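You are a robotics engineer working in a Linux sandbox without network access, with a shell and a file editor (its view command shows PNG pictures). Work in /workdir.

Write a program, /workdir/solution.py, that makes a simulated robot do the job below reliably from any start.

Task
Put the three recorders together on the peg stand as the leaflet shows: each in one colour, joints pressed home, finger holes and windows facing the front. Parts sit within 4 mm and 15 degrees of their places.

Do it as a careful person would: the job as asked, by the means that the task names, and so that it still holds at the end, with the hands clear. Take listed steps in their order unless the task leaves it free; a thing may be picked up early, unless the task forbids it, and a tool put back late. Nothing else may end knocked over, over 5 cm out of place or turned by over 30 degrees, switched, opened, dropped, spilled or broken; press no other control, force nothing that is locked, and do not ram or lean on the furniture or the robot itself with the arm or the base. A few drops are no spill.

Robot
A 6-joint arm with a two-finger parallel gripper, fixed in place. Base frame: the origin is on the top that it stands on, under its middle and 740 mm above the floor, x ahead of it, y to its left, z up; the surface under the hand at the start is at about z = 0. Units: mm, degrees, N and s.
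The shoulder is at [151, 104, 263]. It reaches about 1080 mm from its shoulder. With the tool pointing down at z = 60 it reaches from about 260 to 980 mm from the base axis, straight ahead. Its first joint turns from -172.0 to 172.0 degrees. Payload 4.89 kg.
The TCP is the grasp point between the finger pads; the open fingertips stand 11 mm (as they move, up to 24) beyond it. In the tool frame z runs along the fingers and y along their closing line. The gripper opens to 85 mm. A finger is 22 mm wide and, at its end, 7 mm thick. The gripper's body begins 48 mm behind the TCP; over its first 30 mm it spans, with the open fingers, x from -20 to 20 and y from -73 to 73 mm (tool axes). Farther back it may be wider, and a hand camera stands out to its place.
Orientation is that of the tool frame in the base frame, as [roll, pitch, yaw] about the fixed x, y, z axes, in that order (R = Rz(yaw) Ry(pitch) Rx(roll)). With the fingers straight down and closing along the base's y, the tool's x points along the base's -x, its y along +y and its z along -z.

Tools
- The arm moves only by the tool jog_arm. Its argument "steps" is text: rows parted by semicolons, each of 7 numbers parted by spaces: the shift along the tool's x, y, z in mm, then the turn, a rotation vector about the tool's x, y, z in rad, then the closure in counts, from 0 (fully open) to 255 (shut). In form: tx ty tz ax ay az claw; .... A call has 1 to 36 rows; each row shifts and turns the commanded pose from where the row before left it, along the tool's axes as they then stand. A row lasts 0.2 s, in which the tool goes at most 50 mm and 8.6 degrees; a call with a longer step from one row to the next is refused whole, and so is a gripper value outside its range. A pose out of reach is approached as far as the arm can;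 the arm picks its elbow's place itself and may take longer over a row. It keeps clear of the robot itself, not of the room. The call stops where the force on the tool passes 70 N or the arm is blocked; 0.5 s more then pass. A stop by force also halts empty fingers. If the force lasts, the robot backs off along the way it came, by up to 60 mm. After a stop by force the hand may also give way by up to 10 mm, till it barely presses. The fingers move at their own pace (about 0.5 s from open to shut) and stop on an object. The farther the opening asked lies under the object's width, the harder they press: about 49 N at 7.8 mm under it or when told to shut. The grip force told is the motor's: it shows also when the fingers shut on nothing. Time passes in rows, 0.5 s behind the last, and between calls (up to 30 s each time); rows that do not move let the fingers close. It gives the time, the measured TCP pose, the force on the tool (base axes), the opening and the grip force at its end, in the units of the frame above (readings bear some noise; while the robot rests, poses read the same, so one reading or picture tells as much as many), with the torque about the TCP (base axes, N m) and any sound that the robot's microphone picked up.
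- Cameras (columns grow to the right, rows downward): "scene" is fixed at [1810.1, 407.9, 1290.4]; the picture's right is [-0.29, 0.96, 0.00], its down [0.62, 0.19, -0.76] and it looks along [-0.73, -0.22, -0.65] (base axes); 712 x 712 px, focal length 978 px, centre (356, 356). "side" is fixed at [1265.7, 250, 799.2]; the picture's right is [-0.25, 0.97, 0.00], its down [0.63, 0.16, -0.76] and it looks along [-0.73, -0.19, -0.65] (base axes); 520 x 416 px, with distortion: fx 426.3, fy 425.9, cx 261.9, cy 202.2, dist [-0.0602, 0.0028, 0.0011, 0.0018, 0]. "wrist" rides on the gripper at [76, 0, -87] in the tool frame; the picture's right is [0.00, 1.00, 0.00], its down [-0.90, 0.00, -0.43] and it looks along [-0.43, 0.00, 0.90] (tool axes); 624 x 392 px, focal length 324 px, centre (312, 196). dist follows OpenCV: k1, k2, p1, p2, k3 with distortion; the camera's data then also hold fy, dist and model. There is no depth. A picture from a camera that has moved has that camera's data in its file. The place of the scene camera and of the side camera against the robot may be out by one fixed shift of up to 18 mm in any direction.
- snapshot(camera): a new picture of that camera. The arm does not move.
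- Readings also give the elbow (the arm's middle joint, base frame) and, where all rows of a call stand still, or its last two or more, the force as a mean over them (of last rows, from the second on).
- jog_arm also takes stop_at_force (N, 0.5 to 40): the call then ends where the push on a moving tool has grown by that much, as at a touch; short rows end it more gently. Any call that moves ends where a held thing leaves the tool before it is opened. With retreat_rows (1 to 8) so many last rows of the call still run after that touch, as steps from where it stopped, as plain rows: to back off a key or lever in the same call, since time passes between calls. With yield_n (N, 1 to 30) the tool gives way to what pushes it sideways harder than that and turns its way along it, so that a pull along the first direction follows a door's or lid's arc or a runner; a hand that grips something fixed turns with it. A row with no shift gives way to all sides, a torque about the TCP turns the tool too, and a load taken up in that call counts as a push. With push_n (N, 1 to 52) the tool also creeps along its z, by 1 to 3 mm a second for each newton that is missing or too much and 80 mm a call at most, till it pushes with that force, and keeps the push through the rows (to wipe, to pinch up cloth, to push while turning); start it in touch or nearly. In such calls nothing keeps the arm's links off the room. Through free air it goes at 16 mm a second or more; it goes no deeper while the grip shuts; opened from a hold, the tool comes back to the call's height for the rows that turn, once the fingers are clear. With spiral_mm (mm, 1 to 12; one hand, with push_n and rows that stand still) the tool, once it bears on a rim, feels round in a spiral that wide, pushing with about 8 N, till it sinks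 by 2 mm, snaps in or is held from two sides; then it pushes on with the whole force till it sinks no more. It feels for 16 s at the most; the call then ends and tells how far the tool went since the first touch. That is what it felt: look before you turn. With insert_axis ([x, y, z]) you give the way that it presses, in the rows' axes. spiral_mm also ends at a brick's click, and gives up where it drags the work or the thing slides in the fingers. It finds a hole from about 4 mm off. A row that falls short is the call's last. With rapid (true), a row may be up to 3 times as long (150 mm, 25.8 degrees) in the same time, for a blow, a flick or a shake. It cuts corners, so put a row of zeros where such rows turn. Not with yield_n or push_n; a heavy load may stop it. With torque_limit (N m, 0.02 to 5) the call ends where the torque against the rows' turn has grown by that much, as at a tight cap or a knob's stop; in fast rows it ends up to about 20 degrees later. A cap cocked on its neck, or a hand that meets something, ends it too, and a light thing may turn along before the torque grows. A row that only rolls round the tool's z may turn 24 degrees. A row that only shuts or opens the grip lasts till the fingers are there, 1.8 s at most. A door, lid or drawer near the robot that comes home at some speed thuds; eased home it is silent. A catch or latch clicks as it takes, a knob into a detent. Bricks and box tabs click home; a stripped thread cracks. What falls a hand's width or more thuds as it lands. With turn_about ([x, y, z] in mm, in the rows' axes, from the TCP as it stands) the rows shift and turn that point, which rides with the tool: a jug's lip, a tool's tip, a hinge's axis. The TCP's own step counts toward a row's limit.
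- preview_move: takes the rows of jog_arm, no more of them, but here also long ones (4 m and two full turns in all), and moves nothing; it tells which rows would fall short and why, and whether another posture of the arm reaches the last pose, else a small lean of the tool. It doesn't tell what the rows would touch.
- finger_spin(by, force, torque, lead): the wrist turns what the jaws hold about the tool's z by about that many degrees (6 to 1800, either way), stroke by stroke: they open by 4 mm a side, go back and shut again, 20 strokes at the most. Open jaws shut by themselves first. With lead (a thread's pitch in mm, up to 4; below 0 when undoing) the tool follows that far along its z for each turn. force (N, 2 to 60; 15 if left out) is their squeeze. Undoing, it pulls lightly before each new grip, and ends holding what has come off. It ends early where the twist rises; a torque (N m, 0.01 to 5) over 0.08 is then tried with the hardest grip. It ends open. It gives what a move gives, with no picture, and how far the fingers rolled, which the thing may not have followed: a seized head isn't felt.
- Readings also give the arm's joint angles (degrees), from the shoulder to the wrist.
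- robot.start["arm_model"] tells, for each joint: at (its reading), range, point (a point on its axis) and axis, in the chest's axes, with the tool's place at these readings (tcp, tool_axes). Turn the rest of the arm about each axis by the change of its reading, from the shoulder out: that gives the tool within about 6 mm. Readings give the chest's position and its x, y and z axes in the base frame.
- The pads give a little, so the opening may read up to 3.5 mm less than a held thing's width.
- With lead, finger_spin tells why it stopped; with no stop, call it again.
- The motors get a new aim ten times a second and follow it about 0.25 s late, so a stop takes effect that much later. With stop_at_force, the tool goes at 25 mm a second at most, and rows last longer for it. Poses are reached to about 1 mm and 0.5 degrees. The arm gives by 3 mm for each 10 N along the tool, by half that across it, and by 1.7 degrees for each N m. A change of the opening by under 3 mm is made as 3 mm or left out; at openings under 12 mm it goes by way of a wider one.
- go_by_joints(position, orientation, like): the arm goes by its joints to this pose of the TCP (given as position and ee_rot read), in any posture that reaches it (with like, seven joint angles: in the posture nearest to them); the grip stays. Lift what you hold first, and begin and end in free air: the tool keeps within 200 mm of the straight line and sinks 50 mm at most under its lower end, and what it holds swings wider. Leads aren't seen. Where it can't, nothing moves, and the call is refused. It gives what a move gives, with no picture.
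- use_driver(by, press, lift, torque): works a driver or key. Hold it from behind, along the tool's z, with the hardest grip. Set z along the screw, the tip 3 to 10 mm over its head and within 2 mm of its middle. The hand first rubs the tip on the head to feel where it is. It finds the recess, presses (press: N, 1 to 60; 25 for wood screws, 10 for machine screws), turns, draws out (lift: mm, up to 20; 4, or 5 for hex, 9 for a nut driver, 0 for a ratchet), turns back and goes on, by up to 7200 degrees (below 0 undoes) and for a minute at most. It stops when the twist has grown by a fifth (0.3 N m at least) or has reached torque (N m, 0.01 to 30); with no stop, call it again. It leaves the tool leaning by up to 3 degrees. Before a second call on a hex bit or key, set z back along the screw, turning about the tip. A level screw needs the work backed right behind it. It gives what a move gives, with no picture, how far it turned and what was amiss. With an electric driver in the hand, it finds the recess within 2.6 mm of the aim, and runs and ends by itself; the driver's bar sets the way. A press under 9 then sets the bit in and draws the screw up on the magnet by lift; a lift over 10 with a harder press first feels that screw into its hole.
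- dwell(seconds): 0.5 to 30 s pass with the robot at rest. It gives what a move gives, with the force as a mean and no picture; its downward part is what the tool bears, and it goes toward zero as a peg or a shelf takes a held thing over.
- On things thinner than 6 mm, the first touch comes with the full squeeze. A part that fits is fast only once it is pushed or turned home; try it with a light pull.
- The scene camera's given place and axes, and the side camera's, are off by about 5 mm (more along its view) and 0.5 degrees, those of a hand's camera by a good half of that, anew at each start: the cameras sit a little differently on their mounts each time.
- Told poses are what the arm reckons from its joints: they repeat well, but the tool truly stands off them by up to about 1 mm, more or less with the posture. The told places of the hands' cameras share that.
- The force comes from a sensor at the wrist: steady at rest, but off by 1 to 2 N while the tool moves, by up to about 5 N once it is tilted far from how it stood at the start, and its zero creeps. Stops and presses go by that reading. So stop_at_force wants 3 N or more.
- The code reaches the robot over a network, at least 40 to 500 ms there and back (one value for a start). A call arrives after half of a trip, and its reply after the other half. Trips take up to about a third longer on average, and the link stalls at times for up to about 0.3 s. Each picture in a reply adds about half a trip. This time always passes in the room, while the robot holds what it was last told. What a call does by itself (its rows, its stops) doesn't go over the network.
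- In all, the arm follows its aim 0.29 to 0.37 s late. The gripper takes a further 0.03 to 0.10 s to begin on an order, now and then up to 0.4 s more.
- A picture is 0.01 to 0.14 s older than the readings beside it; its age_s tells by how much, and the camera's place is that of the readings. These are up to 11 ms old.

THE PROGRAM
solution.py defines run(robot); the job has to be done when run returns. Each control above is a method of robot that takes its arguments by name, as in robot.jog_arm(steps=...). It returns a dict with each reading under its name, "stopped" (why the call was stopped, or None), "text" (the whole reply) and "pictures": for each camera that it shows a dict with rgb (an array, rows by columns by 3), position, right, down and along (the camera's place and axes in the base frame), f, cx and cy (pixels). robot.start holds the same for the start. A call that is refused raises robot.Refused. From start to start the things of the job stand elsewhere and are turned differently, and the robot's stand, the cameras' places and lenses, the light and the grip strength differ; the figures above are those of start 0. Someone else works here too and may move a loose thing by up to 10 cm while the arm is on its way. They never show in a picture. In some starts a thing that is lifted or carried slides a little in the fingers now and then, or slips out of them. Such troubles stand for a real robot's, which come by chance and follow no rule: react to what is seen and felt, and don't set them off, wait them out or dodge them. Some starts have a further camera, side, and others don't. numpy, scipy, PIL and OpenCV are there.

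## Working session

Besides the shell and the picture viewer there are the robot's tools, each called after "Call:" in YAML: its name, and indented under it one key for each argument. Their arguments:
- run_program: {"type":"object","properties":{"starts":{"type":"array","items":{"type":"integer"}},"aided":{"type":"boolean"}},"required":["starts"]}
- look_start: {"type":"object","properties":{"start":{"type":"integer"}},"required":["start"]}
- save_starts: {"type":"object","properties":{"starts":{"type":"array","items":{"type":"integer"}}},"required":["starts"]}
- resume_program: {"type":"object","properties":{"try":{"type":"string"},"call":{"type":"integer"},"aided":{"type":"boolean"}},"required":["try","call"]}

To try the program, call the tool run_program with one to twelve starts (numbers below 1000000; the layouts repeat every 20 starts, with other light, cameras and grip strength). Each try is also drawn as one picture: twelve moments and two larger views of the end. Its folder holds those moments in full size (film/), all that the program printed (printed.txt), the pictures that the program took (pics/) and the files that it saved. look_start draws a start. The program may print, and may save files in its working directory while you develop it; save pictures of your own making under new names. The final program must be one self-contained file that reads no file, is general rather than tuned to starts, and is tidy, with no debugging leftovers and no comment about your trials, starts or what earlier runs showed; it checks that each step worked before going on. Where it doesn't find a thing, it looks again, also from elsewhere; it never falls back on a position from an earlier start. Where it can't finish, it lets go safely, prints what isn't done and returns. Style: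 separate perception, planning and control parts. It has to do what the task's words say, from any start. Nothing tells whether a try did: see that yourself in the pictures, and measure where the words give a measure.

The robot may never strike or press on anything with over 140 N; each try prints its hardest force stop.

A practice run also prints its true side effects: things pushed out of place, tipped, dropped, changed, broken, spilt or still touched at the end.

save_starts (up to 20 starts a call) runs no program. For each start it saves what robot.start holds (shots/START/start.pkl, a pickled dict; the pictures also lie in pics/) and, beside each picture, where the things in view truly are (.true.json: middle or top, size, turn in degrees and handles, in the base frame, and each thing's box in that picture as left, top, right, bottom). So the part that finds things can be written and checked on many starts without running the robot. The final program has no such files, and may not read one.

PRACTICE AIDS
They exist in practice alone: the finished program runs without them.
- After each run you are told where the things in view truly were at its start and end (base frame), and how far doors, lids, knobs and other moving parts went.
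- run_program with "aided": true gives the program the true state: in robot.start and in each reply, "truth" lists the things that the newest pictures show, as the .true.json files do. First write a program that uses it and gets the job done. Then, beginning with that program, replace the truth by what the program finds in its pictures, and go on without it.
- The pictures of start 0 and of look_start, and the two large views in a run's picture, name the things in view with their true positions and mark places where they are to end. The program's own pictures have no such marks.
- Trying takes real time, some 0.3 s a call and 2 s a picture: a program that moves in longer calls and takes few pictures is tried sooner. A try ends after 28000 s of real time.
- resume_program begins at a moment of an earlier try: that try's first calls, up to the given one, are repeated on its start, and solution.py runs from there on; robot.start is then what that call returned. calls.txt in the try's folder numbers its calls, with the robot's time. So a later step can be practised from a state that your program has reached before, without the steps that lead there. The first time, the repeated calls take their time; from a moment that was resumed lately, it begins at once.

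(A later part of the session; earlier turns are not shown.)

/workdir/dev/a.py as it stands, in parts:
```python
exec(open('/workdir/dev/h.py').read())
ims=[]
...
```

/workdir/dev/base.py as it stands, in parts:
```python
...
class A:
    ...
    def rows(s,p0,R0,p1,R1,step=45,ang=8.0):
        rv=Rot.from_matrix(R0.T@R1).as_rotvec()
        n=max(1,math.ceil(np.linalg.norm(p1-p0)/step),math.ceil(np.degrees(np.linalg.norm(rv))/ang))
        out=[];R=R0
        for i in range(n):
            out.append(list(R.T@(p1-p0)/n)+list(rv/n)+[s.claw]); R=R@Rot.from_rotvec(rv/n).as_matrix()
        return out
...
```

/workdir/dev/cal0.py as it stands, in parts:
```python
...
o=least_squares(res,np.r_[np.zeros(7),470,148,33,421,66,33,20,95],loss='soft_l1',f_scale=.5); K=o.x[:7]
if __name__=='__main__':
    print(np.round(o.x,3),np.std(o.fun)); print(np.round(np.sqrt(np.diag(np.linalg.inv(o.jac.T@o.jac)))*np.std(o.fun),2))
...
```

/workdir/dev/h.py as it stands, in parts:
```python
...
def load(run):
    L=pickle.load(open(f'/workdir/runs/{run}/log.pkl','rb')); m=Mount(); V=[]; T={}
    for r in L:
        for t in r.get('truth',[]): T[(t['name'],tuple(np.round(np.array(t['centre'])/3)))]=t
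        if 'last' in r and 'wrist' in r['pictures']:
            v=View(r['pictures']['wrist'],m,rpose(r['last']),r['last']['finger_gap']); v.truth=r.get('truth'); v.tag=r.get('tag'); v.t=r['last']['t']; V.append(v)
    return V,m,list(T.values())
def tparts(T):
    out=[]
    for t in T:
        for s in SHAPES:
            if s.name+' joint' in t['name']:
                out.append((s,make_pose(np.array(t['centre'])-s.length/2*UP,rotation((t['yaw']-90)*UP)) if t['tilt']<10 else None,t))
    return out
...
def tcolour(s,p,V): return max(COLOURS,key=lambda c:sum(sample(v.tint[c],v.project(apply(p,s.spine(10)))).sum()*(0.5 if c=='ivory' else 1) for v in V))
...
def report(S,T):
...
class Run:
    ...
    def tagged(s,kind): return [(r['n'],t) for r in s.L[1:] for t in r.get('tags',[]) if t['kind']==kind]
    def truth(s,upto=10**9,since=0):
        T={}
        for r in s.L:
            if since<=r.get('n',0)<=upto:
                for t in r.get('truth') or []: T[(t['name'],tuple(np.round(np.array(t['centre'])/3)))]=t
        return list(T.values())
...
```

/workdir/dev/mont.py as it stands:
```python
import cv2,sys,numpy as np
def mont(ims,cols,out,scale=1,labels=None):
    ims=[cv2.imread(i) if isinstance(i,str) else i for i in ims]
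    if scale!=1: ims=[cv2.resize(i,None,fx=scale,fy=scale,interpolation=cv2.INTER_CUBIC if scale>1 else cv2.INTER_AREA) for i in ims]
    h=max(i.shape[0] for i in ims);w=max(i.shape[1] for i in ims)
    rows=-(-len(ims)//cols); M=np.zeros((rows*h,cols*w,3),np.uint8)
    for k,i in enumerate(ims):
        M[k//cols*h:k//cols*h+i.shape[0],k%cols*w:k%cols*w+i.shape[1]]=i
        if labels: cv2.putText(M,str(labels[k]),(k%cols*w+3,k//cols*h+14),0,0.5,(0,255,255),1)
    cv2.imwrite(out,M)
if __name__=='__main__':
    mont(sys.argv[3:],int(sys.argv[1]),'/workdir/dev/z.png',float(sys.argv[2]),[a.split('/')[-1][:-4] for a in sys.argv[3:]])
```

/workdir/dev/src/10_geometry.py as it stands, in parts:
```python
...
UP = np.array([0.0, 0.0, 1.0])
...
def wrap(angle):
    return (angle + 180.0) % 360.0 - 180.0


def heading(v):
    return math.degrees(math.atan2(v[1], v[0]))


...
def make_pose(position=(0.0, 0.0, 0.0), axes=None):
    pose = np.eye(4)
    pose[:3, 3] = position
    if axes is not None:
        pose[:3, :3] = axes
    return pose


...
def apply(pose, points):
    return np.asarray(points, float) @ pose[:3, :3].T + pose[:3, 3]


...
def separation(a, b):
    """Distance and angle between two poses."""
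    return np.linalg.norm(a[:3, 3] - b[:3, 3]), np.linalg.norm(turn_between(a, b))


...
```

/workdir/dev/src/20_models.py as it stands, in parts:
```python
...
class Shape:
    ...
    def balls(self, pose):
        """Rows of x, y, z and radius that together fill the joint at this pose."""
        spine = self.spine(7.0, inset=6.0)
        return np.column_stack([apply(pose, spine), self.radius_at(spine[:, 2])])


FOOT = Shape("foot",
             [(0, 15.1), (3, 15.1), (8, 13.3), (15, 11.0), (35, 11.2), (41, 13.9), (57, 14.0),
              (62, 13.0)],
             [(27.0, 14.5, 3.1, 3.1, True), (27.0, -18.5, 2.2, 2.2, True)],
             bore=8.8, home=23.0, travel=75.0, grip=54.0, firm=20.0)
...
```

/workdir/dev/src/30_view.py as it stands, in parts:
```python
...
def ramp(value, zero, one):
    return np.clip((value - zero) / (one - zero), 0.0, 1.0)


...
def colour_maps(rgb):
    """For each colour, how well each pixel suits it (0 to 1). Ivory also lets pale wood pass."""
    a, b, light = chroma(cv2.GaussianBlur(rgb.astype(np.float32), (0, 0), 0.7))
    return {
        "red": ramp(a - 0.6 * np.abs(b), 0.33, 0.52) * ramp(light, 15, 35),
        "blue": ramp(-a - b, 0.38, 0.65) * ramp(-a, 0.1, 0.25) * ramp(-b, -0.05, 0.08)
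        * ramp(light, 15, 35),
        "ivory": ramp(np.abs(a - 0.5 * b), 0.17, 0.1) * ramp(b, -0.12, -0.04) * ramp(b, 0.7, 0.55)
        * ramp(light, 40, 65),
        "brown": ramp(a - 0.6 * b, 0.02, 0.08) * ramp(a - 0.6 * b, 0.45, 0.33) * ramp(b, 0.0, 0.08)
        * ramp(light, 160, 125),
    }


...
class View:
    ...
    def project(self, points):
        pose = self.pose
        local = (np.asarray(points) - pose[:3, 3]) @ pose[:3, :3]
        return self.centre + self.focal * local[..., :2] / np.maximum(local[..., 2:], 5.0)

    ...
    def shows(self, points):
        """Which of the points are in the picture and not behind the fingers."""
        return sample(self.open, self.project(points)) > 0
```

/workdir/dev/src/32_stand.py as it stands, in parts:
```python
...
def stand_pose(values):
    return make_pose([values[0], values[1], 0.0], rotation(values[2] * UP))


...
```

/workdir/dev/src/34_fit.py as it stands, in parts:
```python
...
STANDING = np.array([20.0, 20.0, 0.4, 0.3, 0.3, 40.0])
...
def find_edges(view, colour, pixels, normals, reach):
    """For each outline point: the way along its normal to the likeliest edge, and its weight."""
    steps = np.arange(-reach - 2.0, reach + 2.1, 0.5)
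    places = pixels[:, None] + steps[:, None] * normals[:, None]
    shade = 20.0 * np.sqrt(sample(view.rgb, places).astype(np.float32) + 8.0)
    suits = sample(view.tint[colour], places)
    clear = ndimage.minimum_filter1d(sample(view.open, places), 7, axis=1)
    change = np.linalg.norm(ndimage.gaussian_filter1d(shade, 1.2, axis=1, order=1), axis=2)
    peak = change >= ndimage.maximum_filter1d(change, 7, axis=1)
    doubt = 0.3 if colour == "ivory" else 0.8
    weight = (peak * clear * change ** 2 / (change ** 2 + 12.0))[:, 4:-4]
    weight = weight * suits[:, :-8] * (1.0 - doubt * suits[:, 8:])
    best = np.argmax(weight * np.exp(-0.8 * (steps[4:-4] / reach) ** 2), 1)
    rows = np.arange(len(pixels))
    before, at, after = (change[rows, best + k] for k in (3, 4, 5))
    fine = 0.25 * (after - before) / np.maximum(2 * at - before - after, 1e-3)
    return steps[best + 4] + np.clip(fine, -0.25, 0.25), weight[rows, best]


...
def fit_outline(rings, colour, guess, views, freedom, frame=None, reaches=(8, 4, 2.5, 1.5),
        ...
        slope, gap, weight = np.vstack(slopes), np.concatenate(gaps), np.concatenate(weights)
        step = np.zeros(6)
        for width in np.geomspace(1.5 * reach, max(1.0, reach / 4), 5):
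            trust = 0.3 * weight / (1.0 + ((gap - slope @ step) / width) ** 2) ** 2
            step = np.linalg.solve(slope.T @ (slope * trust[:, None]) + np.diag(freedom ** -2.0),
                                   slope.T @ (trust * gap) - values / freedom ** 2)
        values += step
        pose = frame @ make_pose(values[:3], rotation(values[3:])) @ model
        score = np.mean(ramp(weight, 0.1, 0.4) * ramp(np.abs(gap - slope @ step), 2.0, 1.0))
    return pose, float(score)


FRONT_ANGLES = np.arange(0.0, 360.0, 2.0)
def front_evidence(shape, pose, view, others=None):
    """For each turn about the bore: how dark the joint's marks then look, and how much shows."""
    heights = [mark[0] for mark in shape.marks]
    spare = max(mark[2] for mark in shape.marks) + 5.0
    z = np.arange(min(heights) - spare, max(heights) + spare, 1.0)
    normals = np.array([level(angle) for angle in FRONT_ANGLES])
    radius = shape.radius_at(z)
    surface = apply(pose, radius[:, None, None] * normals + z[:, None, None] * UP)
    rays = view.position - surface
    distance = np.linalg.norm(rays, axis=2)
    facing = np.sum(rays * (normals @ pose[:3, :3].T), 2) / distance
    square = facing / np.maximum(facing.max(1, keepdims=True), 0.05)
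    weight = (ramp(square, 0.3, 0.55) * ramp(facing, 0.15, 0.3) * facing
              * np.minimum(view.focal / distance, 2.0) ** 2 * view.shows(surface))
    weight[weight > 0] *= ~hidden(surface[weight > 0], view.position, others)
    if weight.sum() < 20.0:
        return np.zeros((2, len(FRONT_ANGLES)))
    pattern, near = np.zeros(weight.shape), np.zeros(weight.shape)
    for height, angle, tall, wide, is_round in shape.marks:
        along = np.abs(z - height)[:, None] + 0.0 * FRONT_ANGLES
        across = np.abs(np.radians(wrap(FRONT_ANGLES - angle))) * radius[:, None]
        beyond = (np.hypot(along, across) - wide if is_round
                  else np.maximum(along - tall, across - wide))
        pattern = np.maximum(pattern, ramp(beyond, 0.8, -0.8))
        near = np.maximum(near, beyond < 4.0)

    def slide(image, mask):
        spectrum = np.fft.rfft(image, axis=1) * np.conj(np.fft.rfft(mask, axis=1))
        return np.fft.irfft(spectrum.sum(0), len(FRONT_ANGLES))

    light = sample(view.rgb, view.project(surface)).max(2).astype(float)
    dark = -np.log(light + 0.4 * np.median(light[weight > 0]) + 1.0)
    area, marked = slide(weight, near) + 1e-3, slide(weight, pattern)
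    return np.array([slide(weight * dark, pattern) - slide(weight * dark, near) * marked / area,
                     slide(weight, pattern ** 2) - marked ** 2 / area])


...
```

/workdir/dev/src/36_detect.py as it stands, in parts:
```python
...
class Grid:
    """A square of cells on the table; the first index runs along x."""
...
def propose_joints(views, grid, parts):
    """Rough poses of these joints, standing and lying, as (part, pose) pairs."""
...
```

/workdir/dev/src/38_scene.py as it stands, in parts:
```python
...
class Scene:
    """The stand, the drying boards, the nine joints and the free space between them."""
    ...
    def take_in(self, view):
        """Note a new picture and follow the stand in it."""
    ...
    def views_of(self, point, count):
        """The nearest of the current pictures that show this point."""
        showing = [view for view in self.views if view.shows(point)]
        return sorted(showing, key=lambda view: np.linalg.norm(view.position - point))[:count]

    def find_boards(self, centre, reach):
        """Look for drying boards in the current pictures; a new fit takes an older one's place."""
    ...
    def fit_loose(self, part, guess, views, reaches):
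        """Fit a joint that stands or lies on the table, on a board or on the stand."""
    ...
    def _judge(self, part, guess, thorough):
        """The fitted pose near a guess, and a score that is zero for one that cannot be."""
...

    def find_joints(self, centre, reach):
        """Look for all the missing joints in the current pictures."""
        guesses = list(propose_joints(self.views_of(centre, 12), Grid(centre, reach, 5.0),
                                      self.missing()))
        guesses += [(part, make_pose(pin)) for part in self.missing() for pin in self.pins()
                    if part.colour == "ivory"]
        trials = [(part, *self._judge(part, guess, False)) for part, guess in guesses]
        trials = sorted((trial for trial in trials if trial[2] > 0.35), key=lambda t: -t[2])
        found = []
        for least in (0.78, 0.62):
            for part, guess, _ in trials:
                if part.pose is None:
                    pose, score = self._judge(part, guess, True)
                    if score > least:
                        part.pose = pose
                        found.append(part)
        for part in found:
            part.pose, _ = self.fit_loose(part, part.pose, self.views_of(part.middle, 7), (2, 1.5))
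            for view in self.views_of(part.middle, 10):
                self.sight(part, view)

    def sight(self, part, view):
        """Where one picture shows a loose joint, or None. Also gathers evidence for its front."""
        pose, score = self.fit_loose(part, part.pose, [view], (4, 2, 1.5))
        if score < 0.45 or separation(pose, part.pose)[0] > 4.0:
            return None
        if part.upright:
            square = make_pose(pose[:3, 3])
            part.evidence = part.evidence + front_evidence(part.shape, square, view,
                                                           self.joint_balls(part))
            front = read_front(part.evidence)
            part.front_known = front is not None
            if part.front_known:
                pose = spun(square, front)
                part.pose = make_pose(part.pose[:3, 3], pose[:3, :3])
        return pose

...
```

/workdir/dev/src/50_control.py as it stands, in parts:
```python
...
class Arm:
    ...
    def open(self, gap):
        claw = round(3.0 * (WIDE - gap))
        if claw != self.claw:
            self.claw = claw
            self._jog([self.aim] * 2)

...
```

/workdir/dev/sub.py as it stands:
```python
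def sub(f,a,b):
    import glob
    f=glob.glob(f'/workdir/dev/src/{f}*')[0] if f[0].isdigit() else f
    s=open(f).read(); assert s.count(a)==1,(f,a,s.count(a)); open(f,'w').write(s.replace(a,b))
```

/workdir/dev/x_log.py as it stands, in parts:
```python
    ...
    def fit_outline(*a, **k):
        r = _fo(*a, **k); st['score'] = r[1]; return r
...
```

View /workdir/dev/z.png

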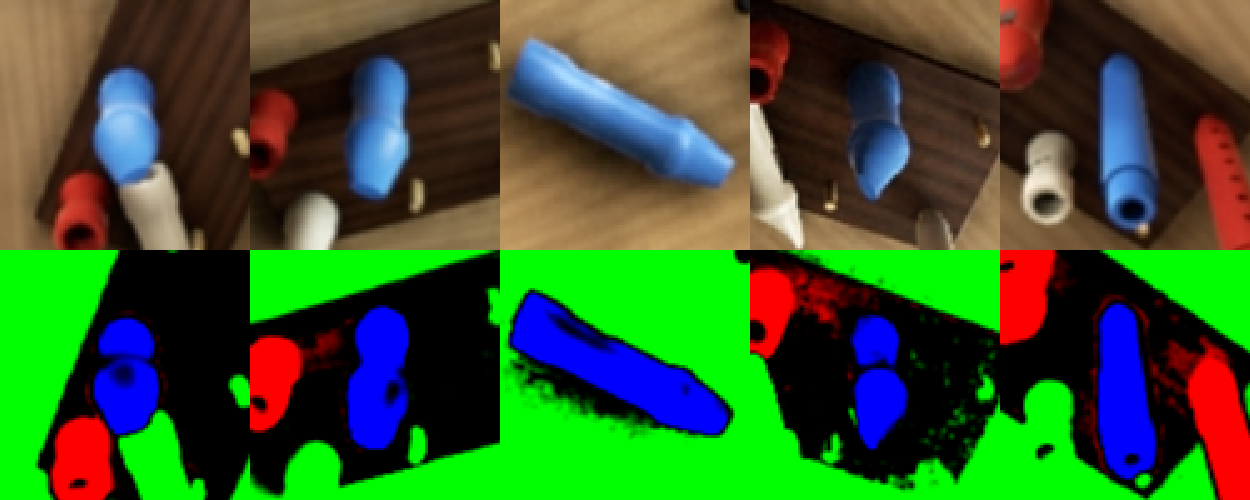

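```bash
cd /workdir; python - <<'E'
exec(open('/workdir/dev/sub.py').read())
sub('30','''"red": ramp(a - 0.6 * np.abs(b), 0.33, 0.52)''','''"red": ramp(a - 0.6 * np.abs(b), 0.37, 0.58)''')
sub('30','''ramp(-a - b, 0.38, 0.65) * ramp(-a, 0.1, 0.25)''','''ramp(-a - b, 0.18, 0.45) * ramp(-a, 0.02, 0.16)''')
sub('34','''    steps = np.arange(-reach - 2.0, reach + 2.1, 0.5)''','''    steps = np.arange(-reach - 3.0, reach + 3.1, 0.5)''')
sub('34','''(change ** 2 + 12.0))[:, 4:-4]
    weight = weight * suits[:, :-8] * (1.0 - doubt * suits[:, 8:])
    best = np.argmax(weight * np.exp(-0.8 * (steps[4:-4] / reach) ** 2), 1)''','''(change ** 2 + 12.0))[:, 6:-6]
    inside = (suits[:, :-12] + suits[:, 2:-10]) / 2
    weight = weight * inside * (1.0 - doubt * np.minimum(suits[:, 10:-2], suits[:, 12:]))
    best = np.argmax(weight * np.exp(-0.8 * (steps[6:-6] / reach) ** 2), 1)''')
sub('34','for k in (3, 4, 5))','for k in (5, 6, 7))')
sub('34','steps[best + 4]','steps[best + 6]')
sub('34','ramp(np.abs(gap - slope @ step), 2.0, 1.0))','ramp(np.abs(gap - slope @ step), 2.6, 1.4))')
s=open('dev/src/38_scene.py').read()
a=s.index('    def find_joints'); b=s.index('    def sight(')
s=s[:a]+'''    def find_joints(self, centres):
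        """Look round these places for all the missing joints; the best fits are settled first."""
        missing, pins = self.missing(), self.pins()
        guesses = [(part, make_pose(pin)) for part in missing for pin in pins]
        for centre in centres:
            guesses += propose_joints(self.views_of(centre, 10), Grid(centre, 300.0, 5.0), missing)
        trials = [(part, *self._judge(part, guess, False)) for part, guess in guesses]
        trials = sorted((trial for trial in trials if trial[2] > 0.4), key=lambda t: -t[2])
        for least in (0.85, 0.76, 0.66):
            for i, (part, guess, score) in enumerate(trials):
                if part.pose is None and score > least - 0.25:
                    pose, score = self._judge(part, guess, True)
                    trials[i] = (part, pose, score)
                    if score > least:
                        part.pose = pose
        for part in missing:
            if part.pose is not None:
                views = self.views_of(part.middle, 10)
                part.pose, _ = self.fit_loose(part, part.pose, views[:7], (2, 1.5))
                for view in views:
                    self.sight(part, view)

'''+s[b:]
open('dev/src/38_scene.py','w').write(s)
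E
cat > dev/b_find.py <<'E'
exec(open('/workdir/dev/h.py').read())
def one(name):
    R=Run(name); F=R.tagged('find'); old=name<'012'
    n=F[min(1,len(F)-1)][0] if old else F[0][0]
    S=Scene(); T=R.truth(n)
    for r in R.snaps:
        if r['n']<=n: S.take_in(R.view(r,S.mount))
    S.stand.pose=stand_pose(max(S.stand.stays,key=lambda s:len(s[1]))[0])
    t0=time.process_time(); S.find_boards(S.stand.pose[:3,3],620.); tr=[]; J=S._judge
    def judge(part,g,th):
        r=J(part,g,th); tr.append((part,th,*r)); return r
    S._judge=judge; S.find_joints([b[:3,3] for b in S.boards]); dt=time.process_time()-t0
    sc=[]
    for p in S.parts:
        m=lambda q:apply(q,p.shape.length/2*UP)
        good=[s for a,th,q,s in tr if a is p and th and p.pose is not None and np.linalg.norm(m(q)-p.middle)<6 and q[:3,2]@p.pose[:3,2]>0]
        bad=[s for a,th,q,s in tr if a is p and (p.pose is None or np.linalg.norm(m(q)-p.middle)>10 or q[:3,2]@p.pose[:3,2]<0)]
        sc.append(f"{max(good,default=0)*100:.0f}/{max(bad,default=0)*100:.0f}")
    return f"{name} {dt:.0f}s {report(S,T)}\n      {' '.join(sc)}"
if __name__=='__main__':
    import multiprocessing as mp; cv2.setNumThreads(1)
    for l in mp.Pool(2).imap(one,[a.split('/')[-1] for a in sys.argv[1:]]): print(l)
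E
OMP_NUM_THREADS=1 OPENBLAS_NUM_THREADS=1 python dev/b_find.py runs/010* runs/011*
```

```text
010_start0 8s rf 0.6 y0|if 0.3 y-0|bf 1.0 y-0|rm 0.3 y-1|im 0.6 y1|bm 0.4 y1|rh 0.4 y1?|ih 0.3 y-1|bh 1.3 y-0|B 1.0/0.3|B 0.2/0.3
      88/63 96/68 90/63 88/19 88/49 89/50 89/45 97/54 89/51
011_start1 8s rf 1.5|if 1.0 y0|bf 0.3 y-0|rm 0.7|im 0.9 y0|bm 1.3 y1|rh 0.8 y0|ihL 0.8|bh 0.8 y-3?|B 1.3/0.2|B 1.8/0.3
      94/65 100/61 89/61 87/20 91/51 92/31 95/48 96/63 93/44
011_start10 10s rf 1.1|if 2.0|bf 1.5|rm 0.9|im 1.4|bm 1.1|rh 1.4 y4?|ihL 1.9|bhL 1.6|B 0.7/-0.1|B 1.7/-0.1
      85/56 87/54 85/63 87/20 87/58 86/37 83/48 98/58 91/59
011_start11 4s rf 0.3|if MISSING|bf MISSING|rm MISSING|im 0.6 y1|bm MISSING|rh MISSING|ihL 0.8|bh 1.1 y0|B 1.8/0.7
      85/27 0/59 0/59 0/16 86/55 0/27 0/45 87/60 83/33
011_start12 11s rf 1.9|if 2.3|bf 1.2|rm 1.0|im 1.5|bm 1.8|rhL 1.7|ih 2.1 y-10?|bh 2.9 y-5|B 1.2/-0.3|B 1.1/0.1
      82/63 78/50 76/57 79/47 83/45 80/41 84/55 71/50 77/55
011_start14 9s rf 0.3|if 1.5|bf 0.7|rm 0.5|im 1.1|bm 0.3|rh 0.8 y8?|ih 2.9 y4|bhL 1.1|B 1.7/0.5|B 1.5/0.0
      75/53 81/56 81/52 85/25 87/63 83/31 89/40 76/45 80/53
011_start2 9s rf 0.8|if 0.9|bf 0.9|rm 1.0|im 1.2|bm 0.9|rh 1.1 y1?|ihL 1.6|bhL 1.5|B 1.0/0.0|B 520.9/-0.1|B 0.7/0.1
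      68/59 84/51 77/56 84/23 90/49 84/43 84/37 77/49 80/48
011_start3 10s rf 0.4|if 0.8 y0|bf 1.0|rm 0.8 y-1|im 0.7 y1|bm 0.8 y0|rh 1.2 y-0|ihL 1.4|bh 1.3 y-0|B 1.3/0.1|B 0.8/0.3
      88/61 94/60 86/64 88/22 87/49 89/39 94/47 98/61 91/45
011_start4 8s rf 0.6|if 0.5|bf 0.9|rm 0.7|im 0.9|bm 0.9|rh 1.2 y-3|ihL 4.7|bh 1.2 y-5?|B 0.4/-0.0|B 1.6/0.1
      85/65 91/52 84/59 85/27 96/50 85/27 86/46 84/54 83/45
011_start5 8s rf 0.5|if 0.5|bf 1.0|rm 0.4|im 0.8 y1|bm 0.4 y1|rh 0.5 y-0?|ihL 0.5|bh 0.6 y-2?|B 0.9/0.5|B 2.2/-0.0
      87/64 83/53 85/64 83/24 88/51 82/28 85/41 90/59 84/45
011_start7 9s rf 1.2|if 0.7|bf 1.1|rm 0.8|im 1.0|bm 0.6|rh 0.9 y-8?|ihL 3.1|bh 1.8 y10?|B 0.9/0.3|B 0.7/-0.3
      69/55 85/58 76/54 84/23 87/62 85/27 80/39 82/52 78/42
011_start8 8s rf 0.3|if 1.0 y-2|bf 0.7|rm 0.5|im 0.8 y1|bm 0.8 y-1|rhL 0.7|ih 0.5 y-1|bh 0.2 y-0|B 1.5/0.1|B 0.5/-0.2
      87/56 90/70 77/58 88/43 89/61 84/43 86/55 98/50 88/56
011_start9 4s rf 1.9|if MISSING|bf MISSING|rm MISSING|im 0.9|bm MISSING|rh MISSING|ihL 2.0|bh 1.2 y-3?|B 1.1/-0.3
      89/21 0/53 0/56 0/12 88/51 0/42 0/46 94/64 81/46
```

```bash
cd /workdir; cat > dev/a.py <<'E'
exec(open('/workdir/dev/h.py').read())
ims=[]
for s,k in ((9,3),(11,3),(2,3),(12,3)):
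    R=Run(f'011_start{s}'); v=R.view(R.snaps[k])
    ims+=[cv2.resize(v.rgb[:,:,::-1],None,fx=.6,fy=.6),cv2.resize((np.dstack([v.tint['brown']]*3)*255).astype(np.uint8),None,fx=.6,fy=.6)]
R=Run('011_start10'); c=[]
for n,t in R.tagged('sight'):
    if t['part']==2 and t['pose'] is not None and len(c)<8:
        v=R.view(n); p=t['pose']; e=front_evidence(FOOT,make_pose(p[:3,3]),v); i=int((56-90)%360/2)
        print(n,(v.position-p[:3,3]).round(),e[:,i],FRONT_ANGLES[np.argmax(e[0]-.25*e[1])],(e[0]-.25*e[1]).max().round(1))
        c.append(cv2.resize(cv2.getRectSubPix(v.rgb[:,:,::-1].copy(),(128,80),tuple(v.project(p[:3,3]+30*UP).tolist())),(374,235),interpolation=cv2.INTER_CUBIC))
mont(ims[::2]+ims[1::2]+c,4,'dev/z.png',1)
E
python dev/a.py
```

```text
183 [ 125. -104.  335.] [ 6.73 26.13] 322.0 0.6
186 [-157. -205.  261.] [0.03 0.24] 332.0 0.0
189 [202. 160. 261.] [ 3.33 12.57] 320.0 0.3
191 [-125.  125.  256.] [0. 0.] 230.0 0.0
193 [157. -38. 336.] [ 8.94 24.57] 322.0 3.0
196 [ -32. -160.  335.] [0.59 5.22] 142.0 0.0
198 [-151.  -76.  181.] [ 0. -0.] 106.0 0.0
200 [ 91. 192. 222.] [0.01 0.02] 160.0 0.0
```

View /workdir/dev/z.png

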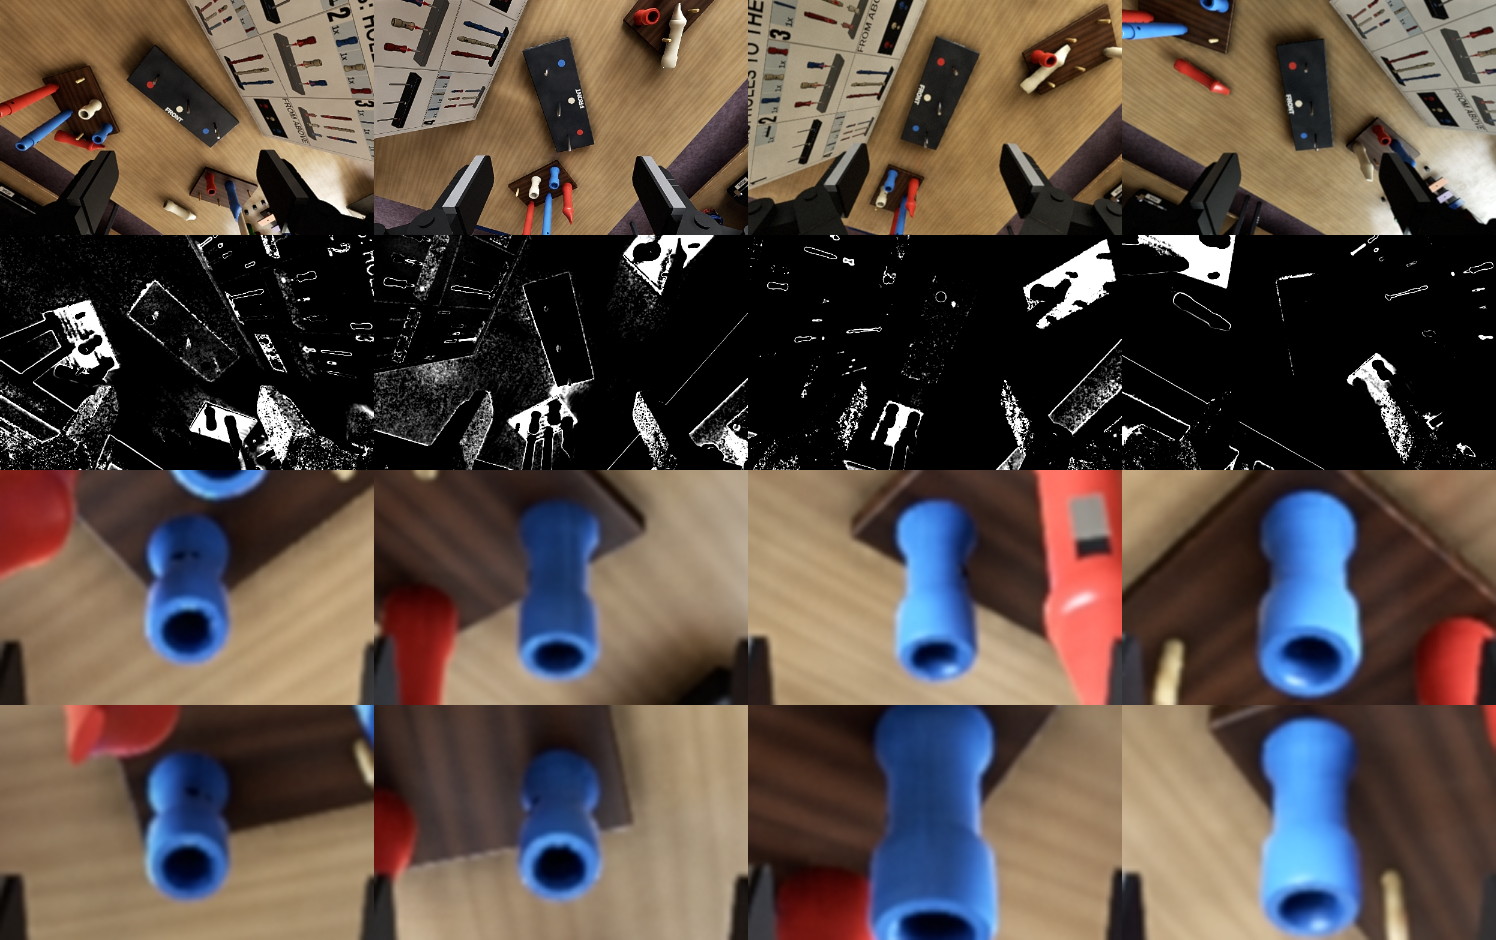

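```bash
cd /workdir; python - <<'E'
exec(open('/workdir/dev/sub.py').read())
sub('30','ramp(a - 0.6 * b, 0.45, 0.33)','ramp(a - 0.6 * b, 0.75, 0.55)')
sub('34','''        near = np.maximum(near, beyond < 4.0)
''','''        near = np.maximum(near, beyond < 5.0)
    pixel = distance.mean() / view.focal
    pattern = ndimage.gaussian_filter(pattern, (pixel / max(facing.max(), 0.3),
                                                pixel / math.radians(2.0 * radius.mean())),
                                      mode=("constant", "wrap"))
''')
sub('34','for mark in shape.marks) + 5.0','for mark in shape.marks) + 6.0')
E
cat > dev/b_front.py <<'E'
exec(open('/workdir/dev/h.py').read())
def one(name):
    R=Run(name); F=R.tagged('find'); n=F[min(1,len(F)-1)][0] if name<'012' else F[0][0]; out=[]
    V=[R.view(r) for r in R.snaps if r['n']<=n]; P=[(sh,p) for sh,p,t in tparts(R.truth(n)) if p is not None]
    for sh,p in P:
        c=apply(p,sh.length/2*UP); vs=sorted([v for v in V if v.shows(c)],key=lambda v:np.linalg.norm(v.position-c))[:10]
        col=tcolour(sh,p,vs); oth=np.vstack([a.balls(b) for a,b in P if b is not p]); E=[]
        vs+=[R.view(k) for k,t in R.tagged('sight') if np.linalg.norm(t['guess'][:3,3]-p[:3,3])<5][:9]
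        for v in vs:
            q,sc=fit_outline(sh.rings,col,p,[v],STANDING,reaches=(4,2,1.5),others=oth)
            if sc>.45 and separation(p,q)[0]<4: E.append((v.n>n,front_evidence(sh,make_pose(q[:3,3]),v,oth)))
        out.append((name,col[0]+sh.name[0],heading(p[:3,0]),E))
    return out
if __name__=='__main__':
    import multiprocessing as mp; cv2.setNumThreads(1)
    pickle.dump(sum(mp.Pool(2).map(one,[a.split('/')[-1] for a in sys.argv[1:]]),[]),open('dev/acc.pkl','wb'))
E
export OMP_NUM_THREADS=1 OPENBLAS_NUM_THREADS=1; python dev/b_front.py runs/010* runs/011*
cat > dev/a.py <<'E'
exec(open('/workdir/dev/h.py').read())
D=pickle.load(open('dev/acc.pkl','rb')); rows=[]
for name,tag,yaw,E in D:
    far=[e for c,e in E if not c]
    sets=[('S',sum(far))]+[('1c' if c else '1',e) for c,e in E]
    blind=[e for c,e in E if e[1][int(yaw%360/2)]<.3]
    if blind: sets.append(('B',sum(blind)))
    for k,e in sets:
        d,s=e; z=d/np.sqrt(np.maximum(s,0)+2.0); b=np.argmax(z); rv=z[np.abs(wrap(FRONT_ANGLES-FRONT_ANGLES[b]))>50].max(); r2=z[np.abs(wrap(FRONT_ANGLES-FRONT_ANGLES[b]))>20].max()
        rows.append((k,tag[1],abs(wrap(FRONT_ANGLES[b]-yaw)),z[b],d[b]/max(s[b],1e-3),s[b],rv,r2,name[9:],tag))
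pc=lambda x:np.percentile(x,[0,10,50,90,100]) if len(x) else ''
for sh in 'fmh':
    g=[r for r in rows if r[1]==sh and r[0]=='S' and r[2]<7]; print(sh,len(g),'of',len([r for r in rows if r[1]==sh and r[0]=='S']),'z',pc([r[3] for r in g]),'amp',pc([r[4] for r in g]),'r2',pc([r[7]/r[3] for r in g]))
    for r in sorted([r for r in rows if r[1]==sh and r[2]>=7],key=lambda r:-r[3])[:7]: print('   ',r[0],np.array(r[2:8]),r[8:])
E
python dev/a.py
```

```text
f 22 of 39 z [1.17 1.34 1.75 3.31 3.66] amp [0.41 0.51 1.11 1.51 1.71] r2 [0.34 0.42 0.58 0.72 0.77]
    S [   8.      3.35 4732.19   -1.09    0.52    1.2 ] ('11', 'if')
    B [93.    2.36  1.36  4.38  1.05  1.37] ('5', 'bf')
    S [11.    2.21  1.37  3.95  2.1   2.1 ] ('5', 'bf')
    B [88.    2.15  1.35  3.86  1.19  1.5 ] ('8', 'bf')
    S [88.    2.13  1.33  3.88  1.79  1.79] ('8', 'bf')
    S [84.    2.04  1.3   3.78  0.39  1.25] ('9', 'bf')
    B [84.    2.04  1.3   3.78  0.39  1.25] ('9', 'bf')
m 35 of 39 z [1.14 1.78 3.77 5.68 6.88] amp [0.3  0.42 0.76 1.19 1.34] r2 [0.16 0.2  0.32 0.68 0.99]
    1 [ 7.    2.57  0.74 13.86  0.16  0.46] ('4', 'rm')
    S [66.    2.29  0.54 19.63  0.79  1.27] ('9', 'bm')
    B [71.    2.16  0.44 25.81  0.63  1.1 ] ('5', 'bm')
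    1 [87.    2.03  0.62 12.64  1.07  1.07] ('11', 'bm')
    B [62.    2.01  0.52 16.46  0.61  0.94] ('8', 'bm')
    1 [62.    2.    0.52 16.45  0.58  0.95] ('8', 'bm')
    B [54.    1.99  0.37 30.19  0.69  0.88] ('4', 'bm')
h 21 of 24 z [1.34 1.86 4.17 7.48 8.1 ] amp [0.42 0.62 0.92 1.24 1.43] r2 [0.2  0.28 0.33 0.41 0.93]
    1 [11.    2.43  1.09  6.45  0.05  0.27] ('12', 'ih')
    S [7.   2.07 0.78 8.57 0.92 0.92] ('12', 'ih')
    1 [15.    1.97  0.8   7.57  0.    1.27] ('0', 'bh')
    1 [19.    1.94  0.79  7.57  0.    1.18] ('3', 'bh')
    1 [12.    1.88  0.74  8.    0.04  0.92] ('12', 'bh')
    1 [9.   1.84 0.71 8.33 0.1  0.38] ('14', 'ih')
    1 [27.    1.79  0.67  8.83  0.04  0.97] ('11', 'bh')
```

```bash
cd /workdir; python - <<'E'
exec(open('/workdir/dev/sub.py').read())
sub('34','''    pattern = ndimage.gaussian_filter(pattern, (pixel / max(facing.max(), 0.3),
                                                pixel / math.radians(2.0 * radius.mean())),
                                      mode=("constant", "wrap"))
''','''    blur = (pixel / max(facing.max(), 0.3), pixel / math.radians(2.0 * radius.mean()))
    pattern = near * ndimage.gaussian_filter(pattern, blur, mode=("constant", "wrap"))
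''')
sub('34','ramp(square, 0.3, 0.55)','ramp(square, 0.45, 0.75)')
sub('34','''    area, marked =''','''    dark -= np.sum(weight * dark, 0) / (weight.sum(0) + 1e-6)  # shading and gloss run lengthwise
    area, marked =''')
E
export OMP_NUM_THREADS=1 OPENBLAS_NUM_THREADS=1; python dev/b_front.py runs/010* runs/011*; cat >> dev/a.py <<'E'
    g=[r for r in rows if r[1]==sh and r[0]=='1c' and r[2]<7]; print('  close',len(g),'z',pc([r[3] for r in g]),'amp',pc([r[4] for r in g]),'r2',pc([r[7]/r[3] for r in g]),'err',pc([r[2] for r in g]))
E
sed -i 's/\[:7\]: print/[:4]: print/' dev/a.py; python dev/a.py
```

```text
f 33 of 39 z [0.16 0.27 0.85 1.99 3.03] amp [0.14 0.16 0.51 0.89 1.07] r2 [0.39 0.44 0.55 0.63 0.92]
    1 [7.   0.93 0.76 2.62 0.04 0.48] ('8', 'rf')
    S [42.    0.72  0.38  5.15  0.12  0.41] ('4', 'rf')
    S [7.   0.59 0.49 2.58 0.18 0.4 ] ('5', 'rf')
    1 [40.    0.56  0.54  2.14  0.04  0.31] ('4', 'rf')
  close 37 z [ 0.09  0.92  2.87  8.15 10.41] amp [0.07 0.4  0.71 0.91 1.45] r2 [0.19 0.44 0.52 0.67 0.7 ] err [0. 0. 1. 3. 6.]
m 39 of 39 z [0.34 1.18 1.87 4.49 5.31] amp [0.06 0.28 0.54 0.95 1.22] r2 [-0.02  0.01  0.04  0.08  0.19]
    1 [ 8.    1.32  0.31 20.12  0.34  0.34] ('12', 'bm')
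    1 [7.   1.02 0.61 4.21 0.04 0.04] ('12', 'im')
    1 [7.   0.5  0.76 1.15 0.04 0.05] ('2', 'im')
    1 [7.   0.45 0.72 1.1  0.03 0.05] ('0', 'rm')
  close 48 z [ 1.5   3.7   7.45  9.57 11.52] amp [0.38 0.47 0.79 0.96 1.22] r2 [0.07 0.09 0.12 0.15 0.27] err [0. 0. 1. 2. 4.]
h 20 of 24 z [0.11 0.34 1.52 3.4  3.72] amp [0.06 0.12 0.37 0.67 0.71] r2 [0.25 0.48 0.56 0.6  0.6 ]
    S [ 8.    1.79  0.35 27.25  0.09  1.06] ('12', 'bh')
    1 [ 8.    1.54  0.5  11.26  0.09  0.96] ('12', 'bh')
    1 [ 8.    1.14  0.37 10.94  0.01  0.66] ('12', 'bh')
    1 [11.    0.59  0.26  6.45  0.    0.34] ('12', 'ih')
  close 15 z [ 0.96  2.9   5.74  7.04 10.72] amp [0.26 0.46 0.66 0.81 0.91] r2 [0.51 0.54 0.57 0.58 0.71] err [0.  0.  1.  1.6 2. ]
```

```bash
cd /workdir; grep -E -A3 "sight ivory foot" runs/011_start4/log.txt | head -24 | cut -c1-170; grep -E "(held|mounted|grasp) (red|ivory) middle" runs/011_start4/log.txt | cut -c1-170;  grep -E -B1 -A1 "sight ivory middle joint None" runs/011_start4/log.txt | cut -c1-170; echo; sed -n '/righting/,$p' runs/011_start11/log.txt | head -14 | cut -c1-190; grep -h -B2 "RECOVER.*longer" runs/011_start{1,8,10,11}/log.txt | grep sight | cut -c1-150
```

```text
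[106 t235] sight ivory foot joint [ 391.5 -695.7   12.1] yaw-32 tilt0.2 s0.88 False ERR[-0.4  0.3  0.1] y-91 T0
[109 t244] sight ivory foot joint [ 391.7 -695.9   12.1] yaw-47 tilt0.2 s0.96 False ERR[-0.2  0.1  0.1] y-106 T0
[111 t252] sight ivory foot joint [ 392.3 -695.5   12.1] yaw-56 tilt0.2 s0.78 False ERR[0.4 0.5 0.1] y-115 T0
[114 t261] sight ivory foot joint [ 391.1 -696.6   12.2] yaw59 tilt0.0 s0.97 True ERR[-0.9 -0.6  0.2] y-0 T0
[114 t261] grasp ivory foot joint tcp[-0. -0. 54.] az-30 lean-36 0.6s
[116 t269] sight ivory foot joint [ 391.9 -695.6   12.2] yaw59 tilt0.0 s0.93 True ERR[-0.1  0.4  0.2] y-0 T0
[118 t271] sight ivory foot joint [ 391.1 -696.5   12.3] yaw59 tilt0.0 s0.55 True ERR[-0.9 -0.5  0.3] y-0 T0
[123 t279]    lower [43.  6.] True F [-0.5 -0.6 -0.3] gap46.4 [0. 0. 0.]  
[123 t279] RECOVER <run_path>.Setback: the hand met something on its way down
[135 t308] boards ['[ 429.1 -696.6   -0.1] yaw89 tilt0.1'] 0.2s
--
[138 t320] sight ivory foot joint [ 392.2 -695.6   12. ] yaw-41 tilt0.0 s0.76 False ERR[0.3 0.3 0. ] y-100 T0
[141 t329] sight ivory foot joint [ 391.7 -696.    12.1] yaw60 tilt0.0 s0.96 True ERR[-0.3  0.   0.1] y1 T0
[141 t329] grasp ivory foot joint tcp[-0. -0. 54.] az-30 lean-36 0.5s
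[144 t338] sight ivory foot joint [ 392.2 -695.6   12.2] yaw60 tilt0.0 s0.85 True ERR[0.2 0.4 0.2] y1 T0
[146 t340] sight ivory foot joint [ 391.  -696.3   12.3] yaw60 tilt0.0 s0.54 True ERR[-1.  -0.3  0.3] y1 T0
[150 t347]    lower [43.  6.] True F [-0.2 -0.2 -0.3] gap46.4 [0. 0. 0.]  
[150 t347] RECOVER <run_path>.Setback: the hand met something on its way down
[162 t375] boards ['[ 429.2 -696.7   -0.1] yaw89 tilt0.1'] 0.1s
--
[165 t388] sight ivory foot joint [ 392.2 -695.7   12.1] yaw-40 tilt0.1 s0.76 False ERR[0.3 0.4 0.1] y-99 T0
[167 t396] sight ivory foot joint [ 392.  -696.2   12.1] yaw60 tilt0.0 s0.96 True ERR[ 0.  -0.2  0.1] y1 T0
[167 t396] grasp ivory foot joint tcp[-0. -0. 54.] az-30 lean-36 0.6s
[170 t405] sight ivory foot joint [ 391.8 -695.5   12.2] yaw60 tilt0.0 s0.79 True ERR[-0.2  0.5  0.2] y1 T0
[259 t621] grasp red middle joint tcp[  0.   0. 122.] az30 lean-0 0.0s
[270 t646] held red middle joint True s0.86 dots2 [-2.3  0.4  3.3] [-0.2  0.   5.1] ERR[-0.2 -0.7 -0.4] y-2 T0 -> ERR[-1.7  1.1 -3.7] y-7 T0
[284 t676] mounted red middle joint [ 0.8 -0.2 -0.5] turn 8.0 s0.76 ERR[-0.6  1.1  0. ] y-8 T1
[284 t676] grasp ivory middle joint tcp[  0.   0. 122.] az0 lean-0 0.0s
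[322 t777] grasp ivory middle joint tcp[  0.   0. 122.] az0 lean-0 0.0s
[334 t804] held ivory middle joint True s0.96 dots3 [-0.7 -0.6 -1.4] [ 0.3 -0.3  0.3] ERR[-0.8 -0.6  0.4] y1 T1 -> ERR[-0.6 -0.3  1.8] y0 T1
[347 t843] mounted ivory middle joint [-1.6  1.  -1.9] turn 7.7 s0.70 ERR[2.5 0.6 0. ] y-12 T1
[284 t676] grasp ivory middle joint tcp[  0.   0. 122.] az0 lean-0 0.0s
[287 t687] sight ivory middle joint None s0.67 True 
[287 t687] RECOVER <run_path>.Setback: it is no longer where it was

[218 t486] righting ivory head joint tcp[-3.8 14.5 64. ] az105 lean65 48.9 0.2s
[221 t499] sight ivory head joint [561.5 210.6  24.5] yaw-109 tilt87.4 s0.96 False ERR[-0.3 -0.5  1.4] y71 T86
[223 t501] sight ivory head joint [561.4 210.9  24.9] yaw-108 tilt87.9 s0.93 False ERR[-0.4 -0.4  1.2] y72 T86
[228 t508]    lower [45.  6.] False F [-0.4 -0.2  0.3] gap46.0 [ 0.   0.8 -0.1]  
[229 t514]    shut [] None F [-0.2 -0.2  4.2] gap31.5 [0.5 1.1 1.6]  
[230 t516] parking [533.2 339.1   0. ] yaw-150 tilt0.0 0.0s
[233 t526] held ivory head joint False s0.38 dots0 [0. 0. 0.] [0. 0. 0.] ERR[-4.6 -2.3  0.5] y-1 T1 -> ERR[-4.6 -2.3  0.5] y-1 T1
[236 t532]    lower [30.   3.5] True F [2.1 2.3 3.9] gap31.2 short-219.3  
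[241 t547] sight red head joint [ 843.  -132.7   12.2] yaw62 tilt0.0 s0.86 True ERR[1.  0.3 0.2] y0 T0
[241 t547] grasp red head joint tcp[ 0.  0. 82.] az0 lean-0 0.1s
[243 t553] sight red head joint [ 842.5 -133.7   12.1] yaw62 tilt0.0 s0.86 True ERR[ 0.5 -0.7  0.1] y-0 T0
[245 t554] sight red head joint [ 842.3 -133.6   12.1] yaw62 tilt0.0 s0.84 True ERR[ 0.3 -0.6  0.1] y-0 T0
[248 t561]    lower [81.  6.] False F [-0.2  0.6  1.1] gap46.4 [-0.  -0.  -0.8]  
[249 t563]    shut [] None F [-0.4  0.6  1.4] gap30.4 [-0.  -0.  -0.6]  
[223 t525] sight ivory head joint None s0.77 False 
[200 t483] sight red head joint None s0.46 False 
[464 t1302] sight ivory head joint [ 584.4 -219.1   18.1] yaw-7 tilt91.1 s0.93 False ERR[-1.8  0.8  0.9] y-95 T90
[466 t1311] sight ivory head joint None s0.85 False 
[298 t666] sight blue head joint None s0.00 True 
[313 t706] sight blue head joint None s0.43 False 
```

```bash
cd /workdir; sed -n '/^\[334/,/^\[347/p' runs/011_start4/log.txt | cut -c1-110; python - <<'E'
exec(open('/workdir/dev/h.py').read())
R=Run('011_start4')
for r in R.L[1:]:
    if r['n'] in (122,123,150): print(r['n'],r['position'],r['ee_rot'],r['ft_torque'],r['stopped'],r['joint angles'])
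ims=[R.view(118).rgb[:,:,::-1]]
R=Run('011_start11'); ims+=[R.view(n).rgb[:,:,::-1] for n in (233,298,313)]
mont(ims,2,'dev/z.png',1)
E
sed -n '/^\[29[0-9]/,/^\[313/p' runs/011_start11/log.txt | cut -c1-150
```

```text
[334 t804] held ivory middle joint True s0.96 dots3 [-0.7 -0.6 -1.4] [ 0.3 -0.3  0.3] ERR[-0.8 -0.6  0.4] y1 T
[339 t813]    lower [35.  4.] True F [0.2 0.3 0.9] gap23.2 short13.6  
[340 t830]    feel_for_hole [] None F [ 6.4 -1.1  7.7] gap22.8 short5.6  1, 669.0]
joints allow a turn about the tool's z of: [330.0, -20.0]
the tool went since the first touch: [-3.6, -1.3, -6.2]
chest position: [0.0, 0.0, 263.1]
chest axes: [[1.0, 0.0, 0.0001], [0.0, 1.0, -0.0001], [-0.0001, 0.0001, 1.0]]
hardest press of base, trunk or arm so far: 82 N
stops so far: 3
[341 t832]    lower [ 5.6 25. ] False F [ 7.1 -0.1 11.5] gap22.8 short1.2 snap 
[342 t833]    bear_down [-3.2] None F [ 8.2 -0.6  6. ] gap22.8 short1.2  
[343 t834]    bear_down [-1.3] None F [ 8.8 -1.5  1.2] gap22.8 short1.2  
[347 t843] mounted ivory middle joint [-1.6  1.  -1.9] turn 7.7 s0.70 ERR[2.5 0.6 0. ] y-12 T1
122 [390.8, -696.4, 108.6] [180.0, -36.2, 29.2] [0.03, -0.02, 0.06] None [-84.7, 53.2, 0.0, 65.0, 101.7, 57.3, 61.3]
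123 [388.5, -705.5, 107.0] [177.5, -35.3, 30.5] [0.06, -0.08, 0.05] stopped in row 9: the arm was blocked (forearm on something outside); the commanded pose is now the measured one [-84.9, 53.4, 0.0, 65.1, 104.1, 57.3, 61.1]
150 [388.5, -704.5, 106.5] [177.8, -35.0, 31.0] [0.01, -0.04, 0.02] stopped in row 9: the arm was blocked (forearm on something outside); the commanded pose is now the measured one [-84.8, 53.5, 0.0, 64.9, 103.7, 57.8, 60.7]
[290 t646]    bear_down [-6.6] None F [-0.1  0.5  7.7] gap30.4 short0.8  
[291 t647]    bear_down [-1.7] None F [0.4 0.5 2.9] gap30.4 short0.8  
[295 t654] mounted ivory head joint [ 0.2 -0.8 -0.9] turn -3.1 s0.62 ERR[-0.5  0.1  0. ] y2 T0
[295 t654] grasp blue head joint tcp[ 0.  0. 82.] az0 lean-0 0.0s
[298 t666] sight blue head joint None s0.00 True 
[298 t666] RECOVER <run_path>.Setback: it is no longer where it was
[310 t693] boards ['[510.2 496.   -0.6] yaw51 tilt0.5', '[432.6 249.4  -0.4] yaw124 tilt0.1', '[ 822.  -209.8    0. ] yaw102 tilt0.2'] 0.1s
[310 t693] joints 0.7s 
    blue head joint [310.5 501.3  15.3] yaw167 tilt90.4 front=False ERR[ 0.8 -1.  -1.1] y90 T90 
    missing 0
[313 t706] sight blue head joint None s0.43 False 
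```

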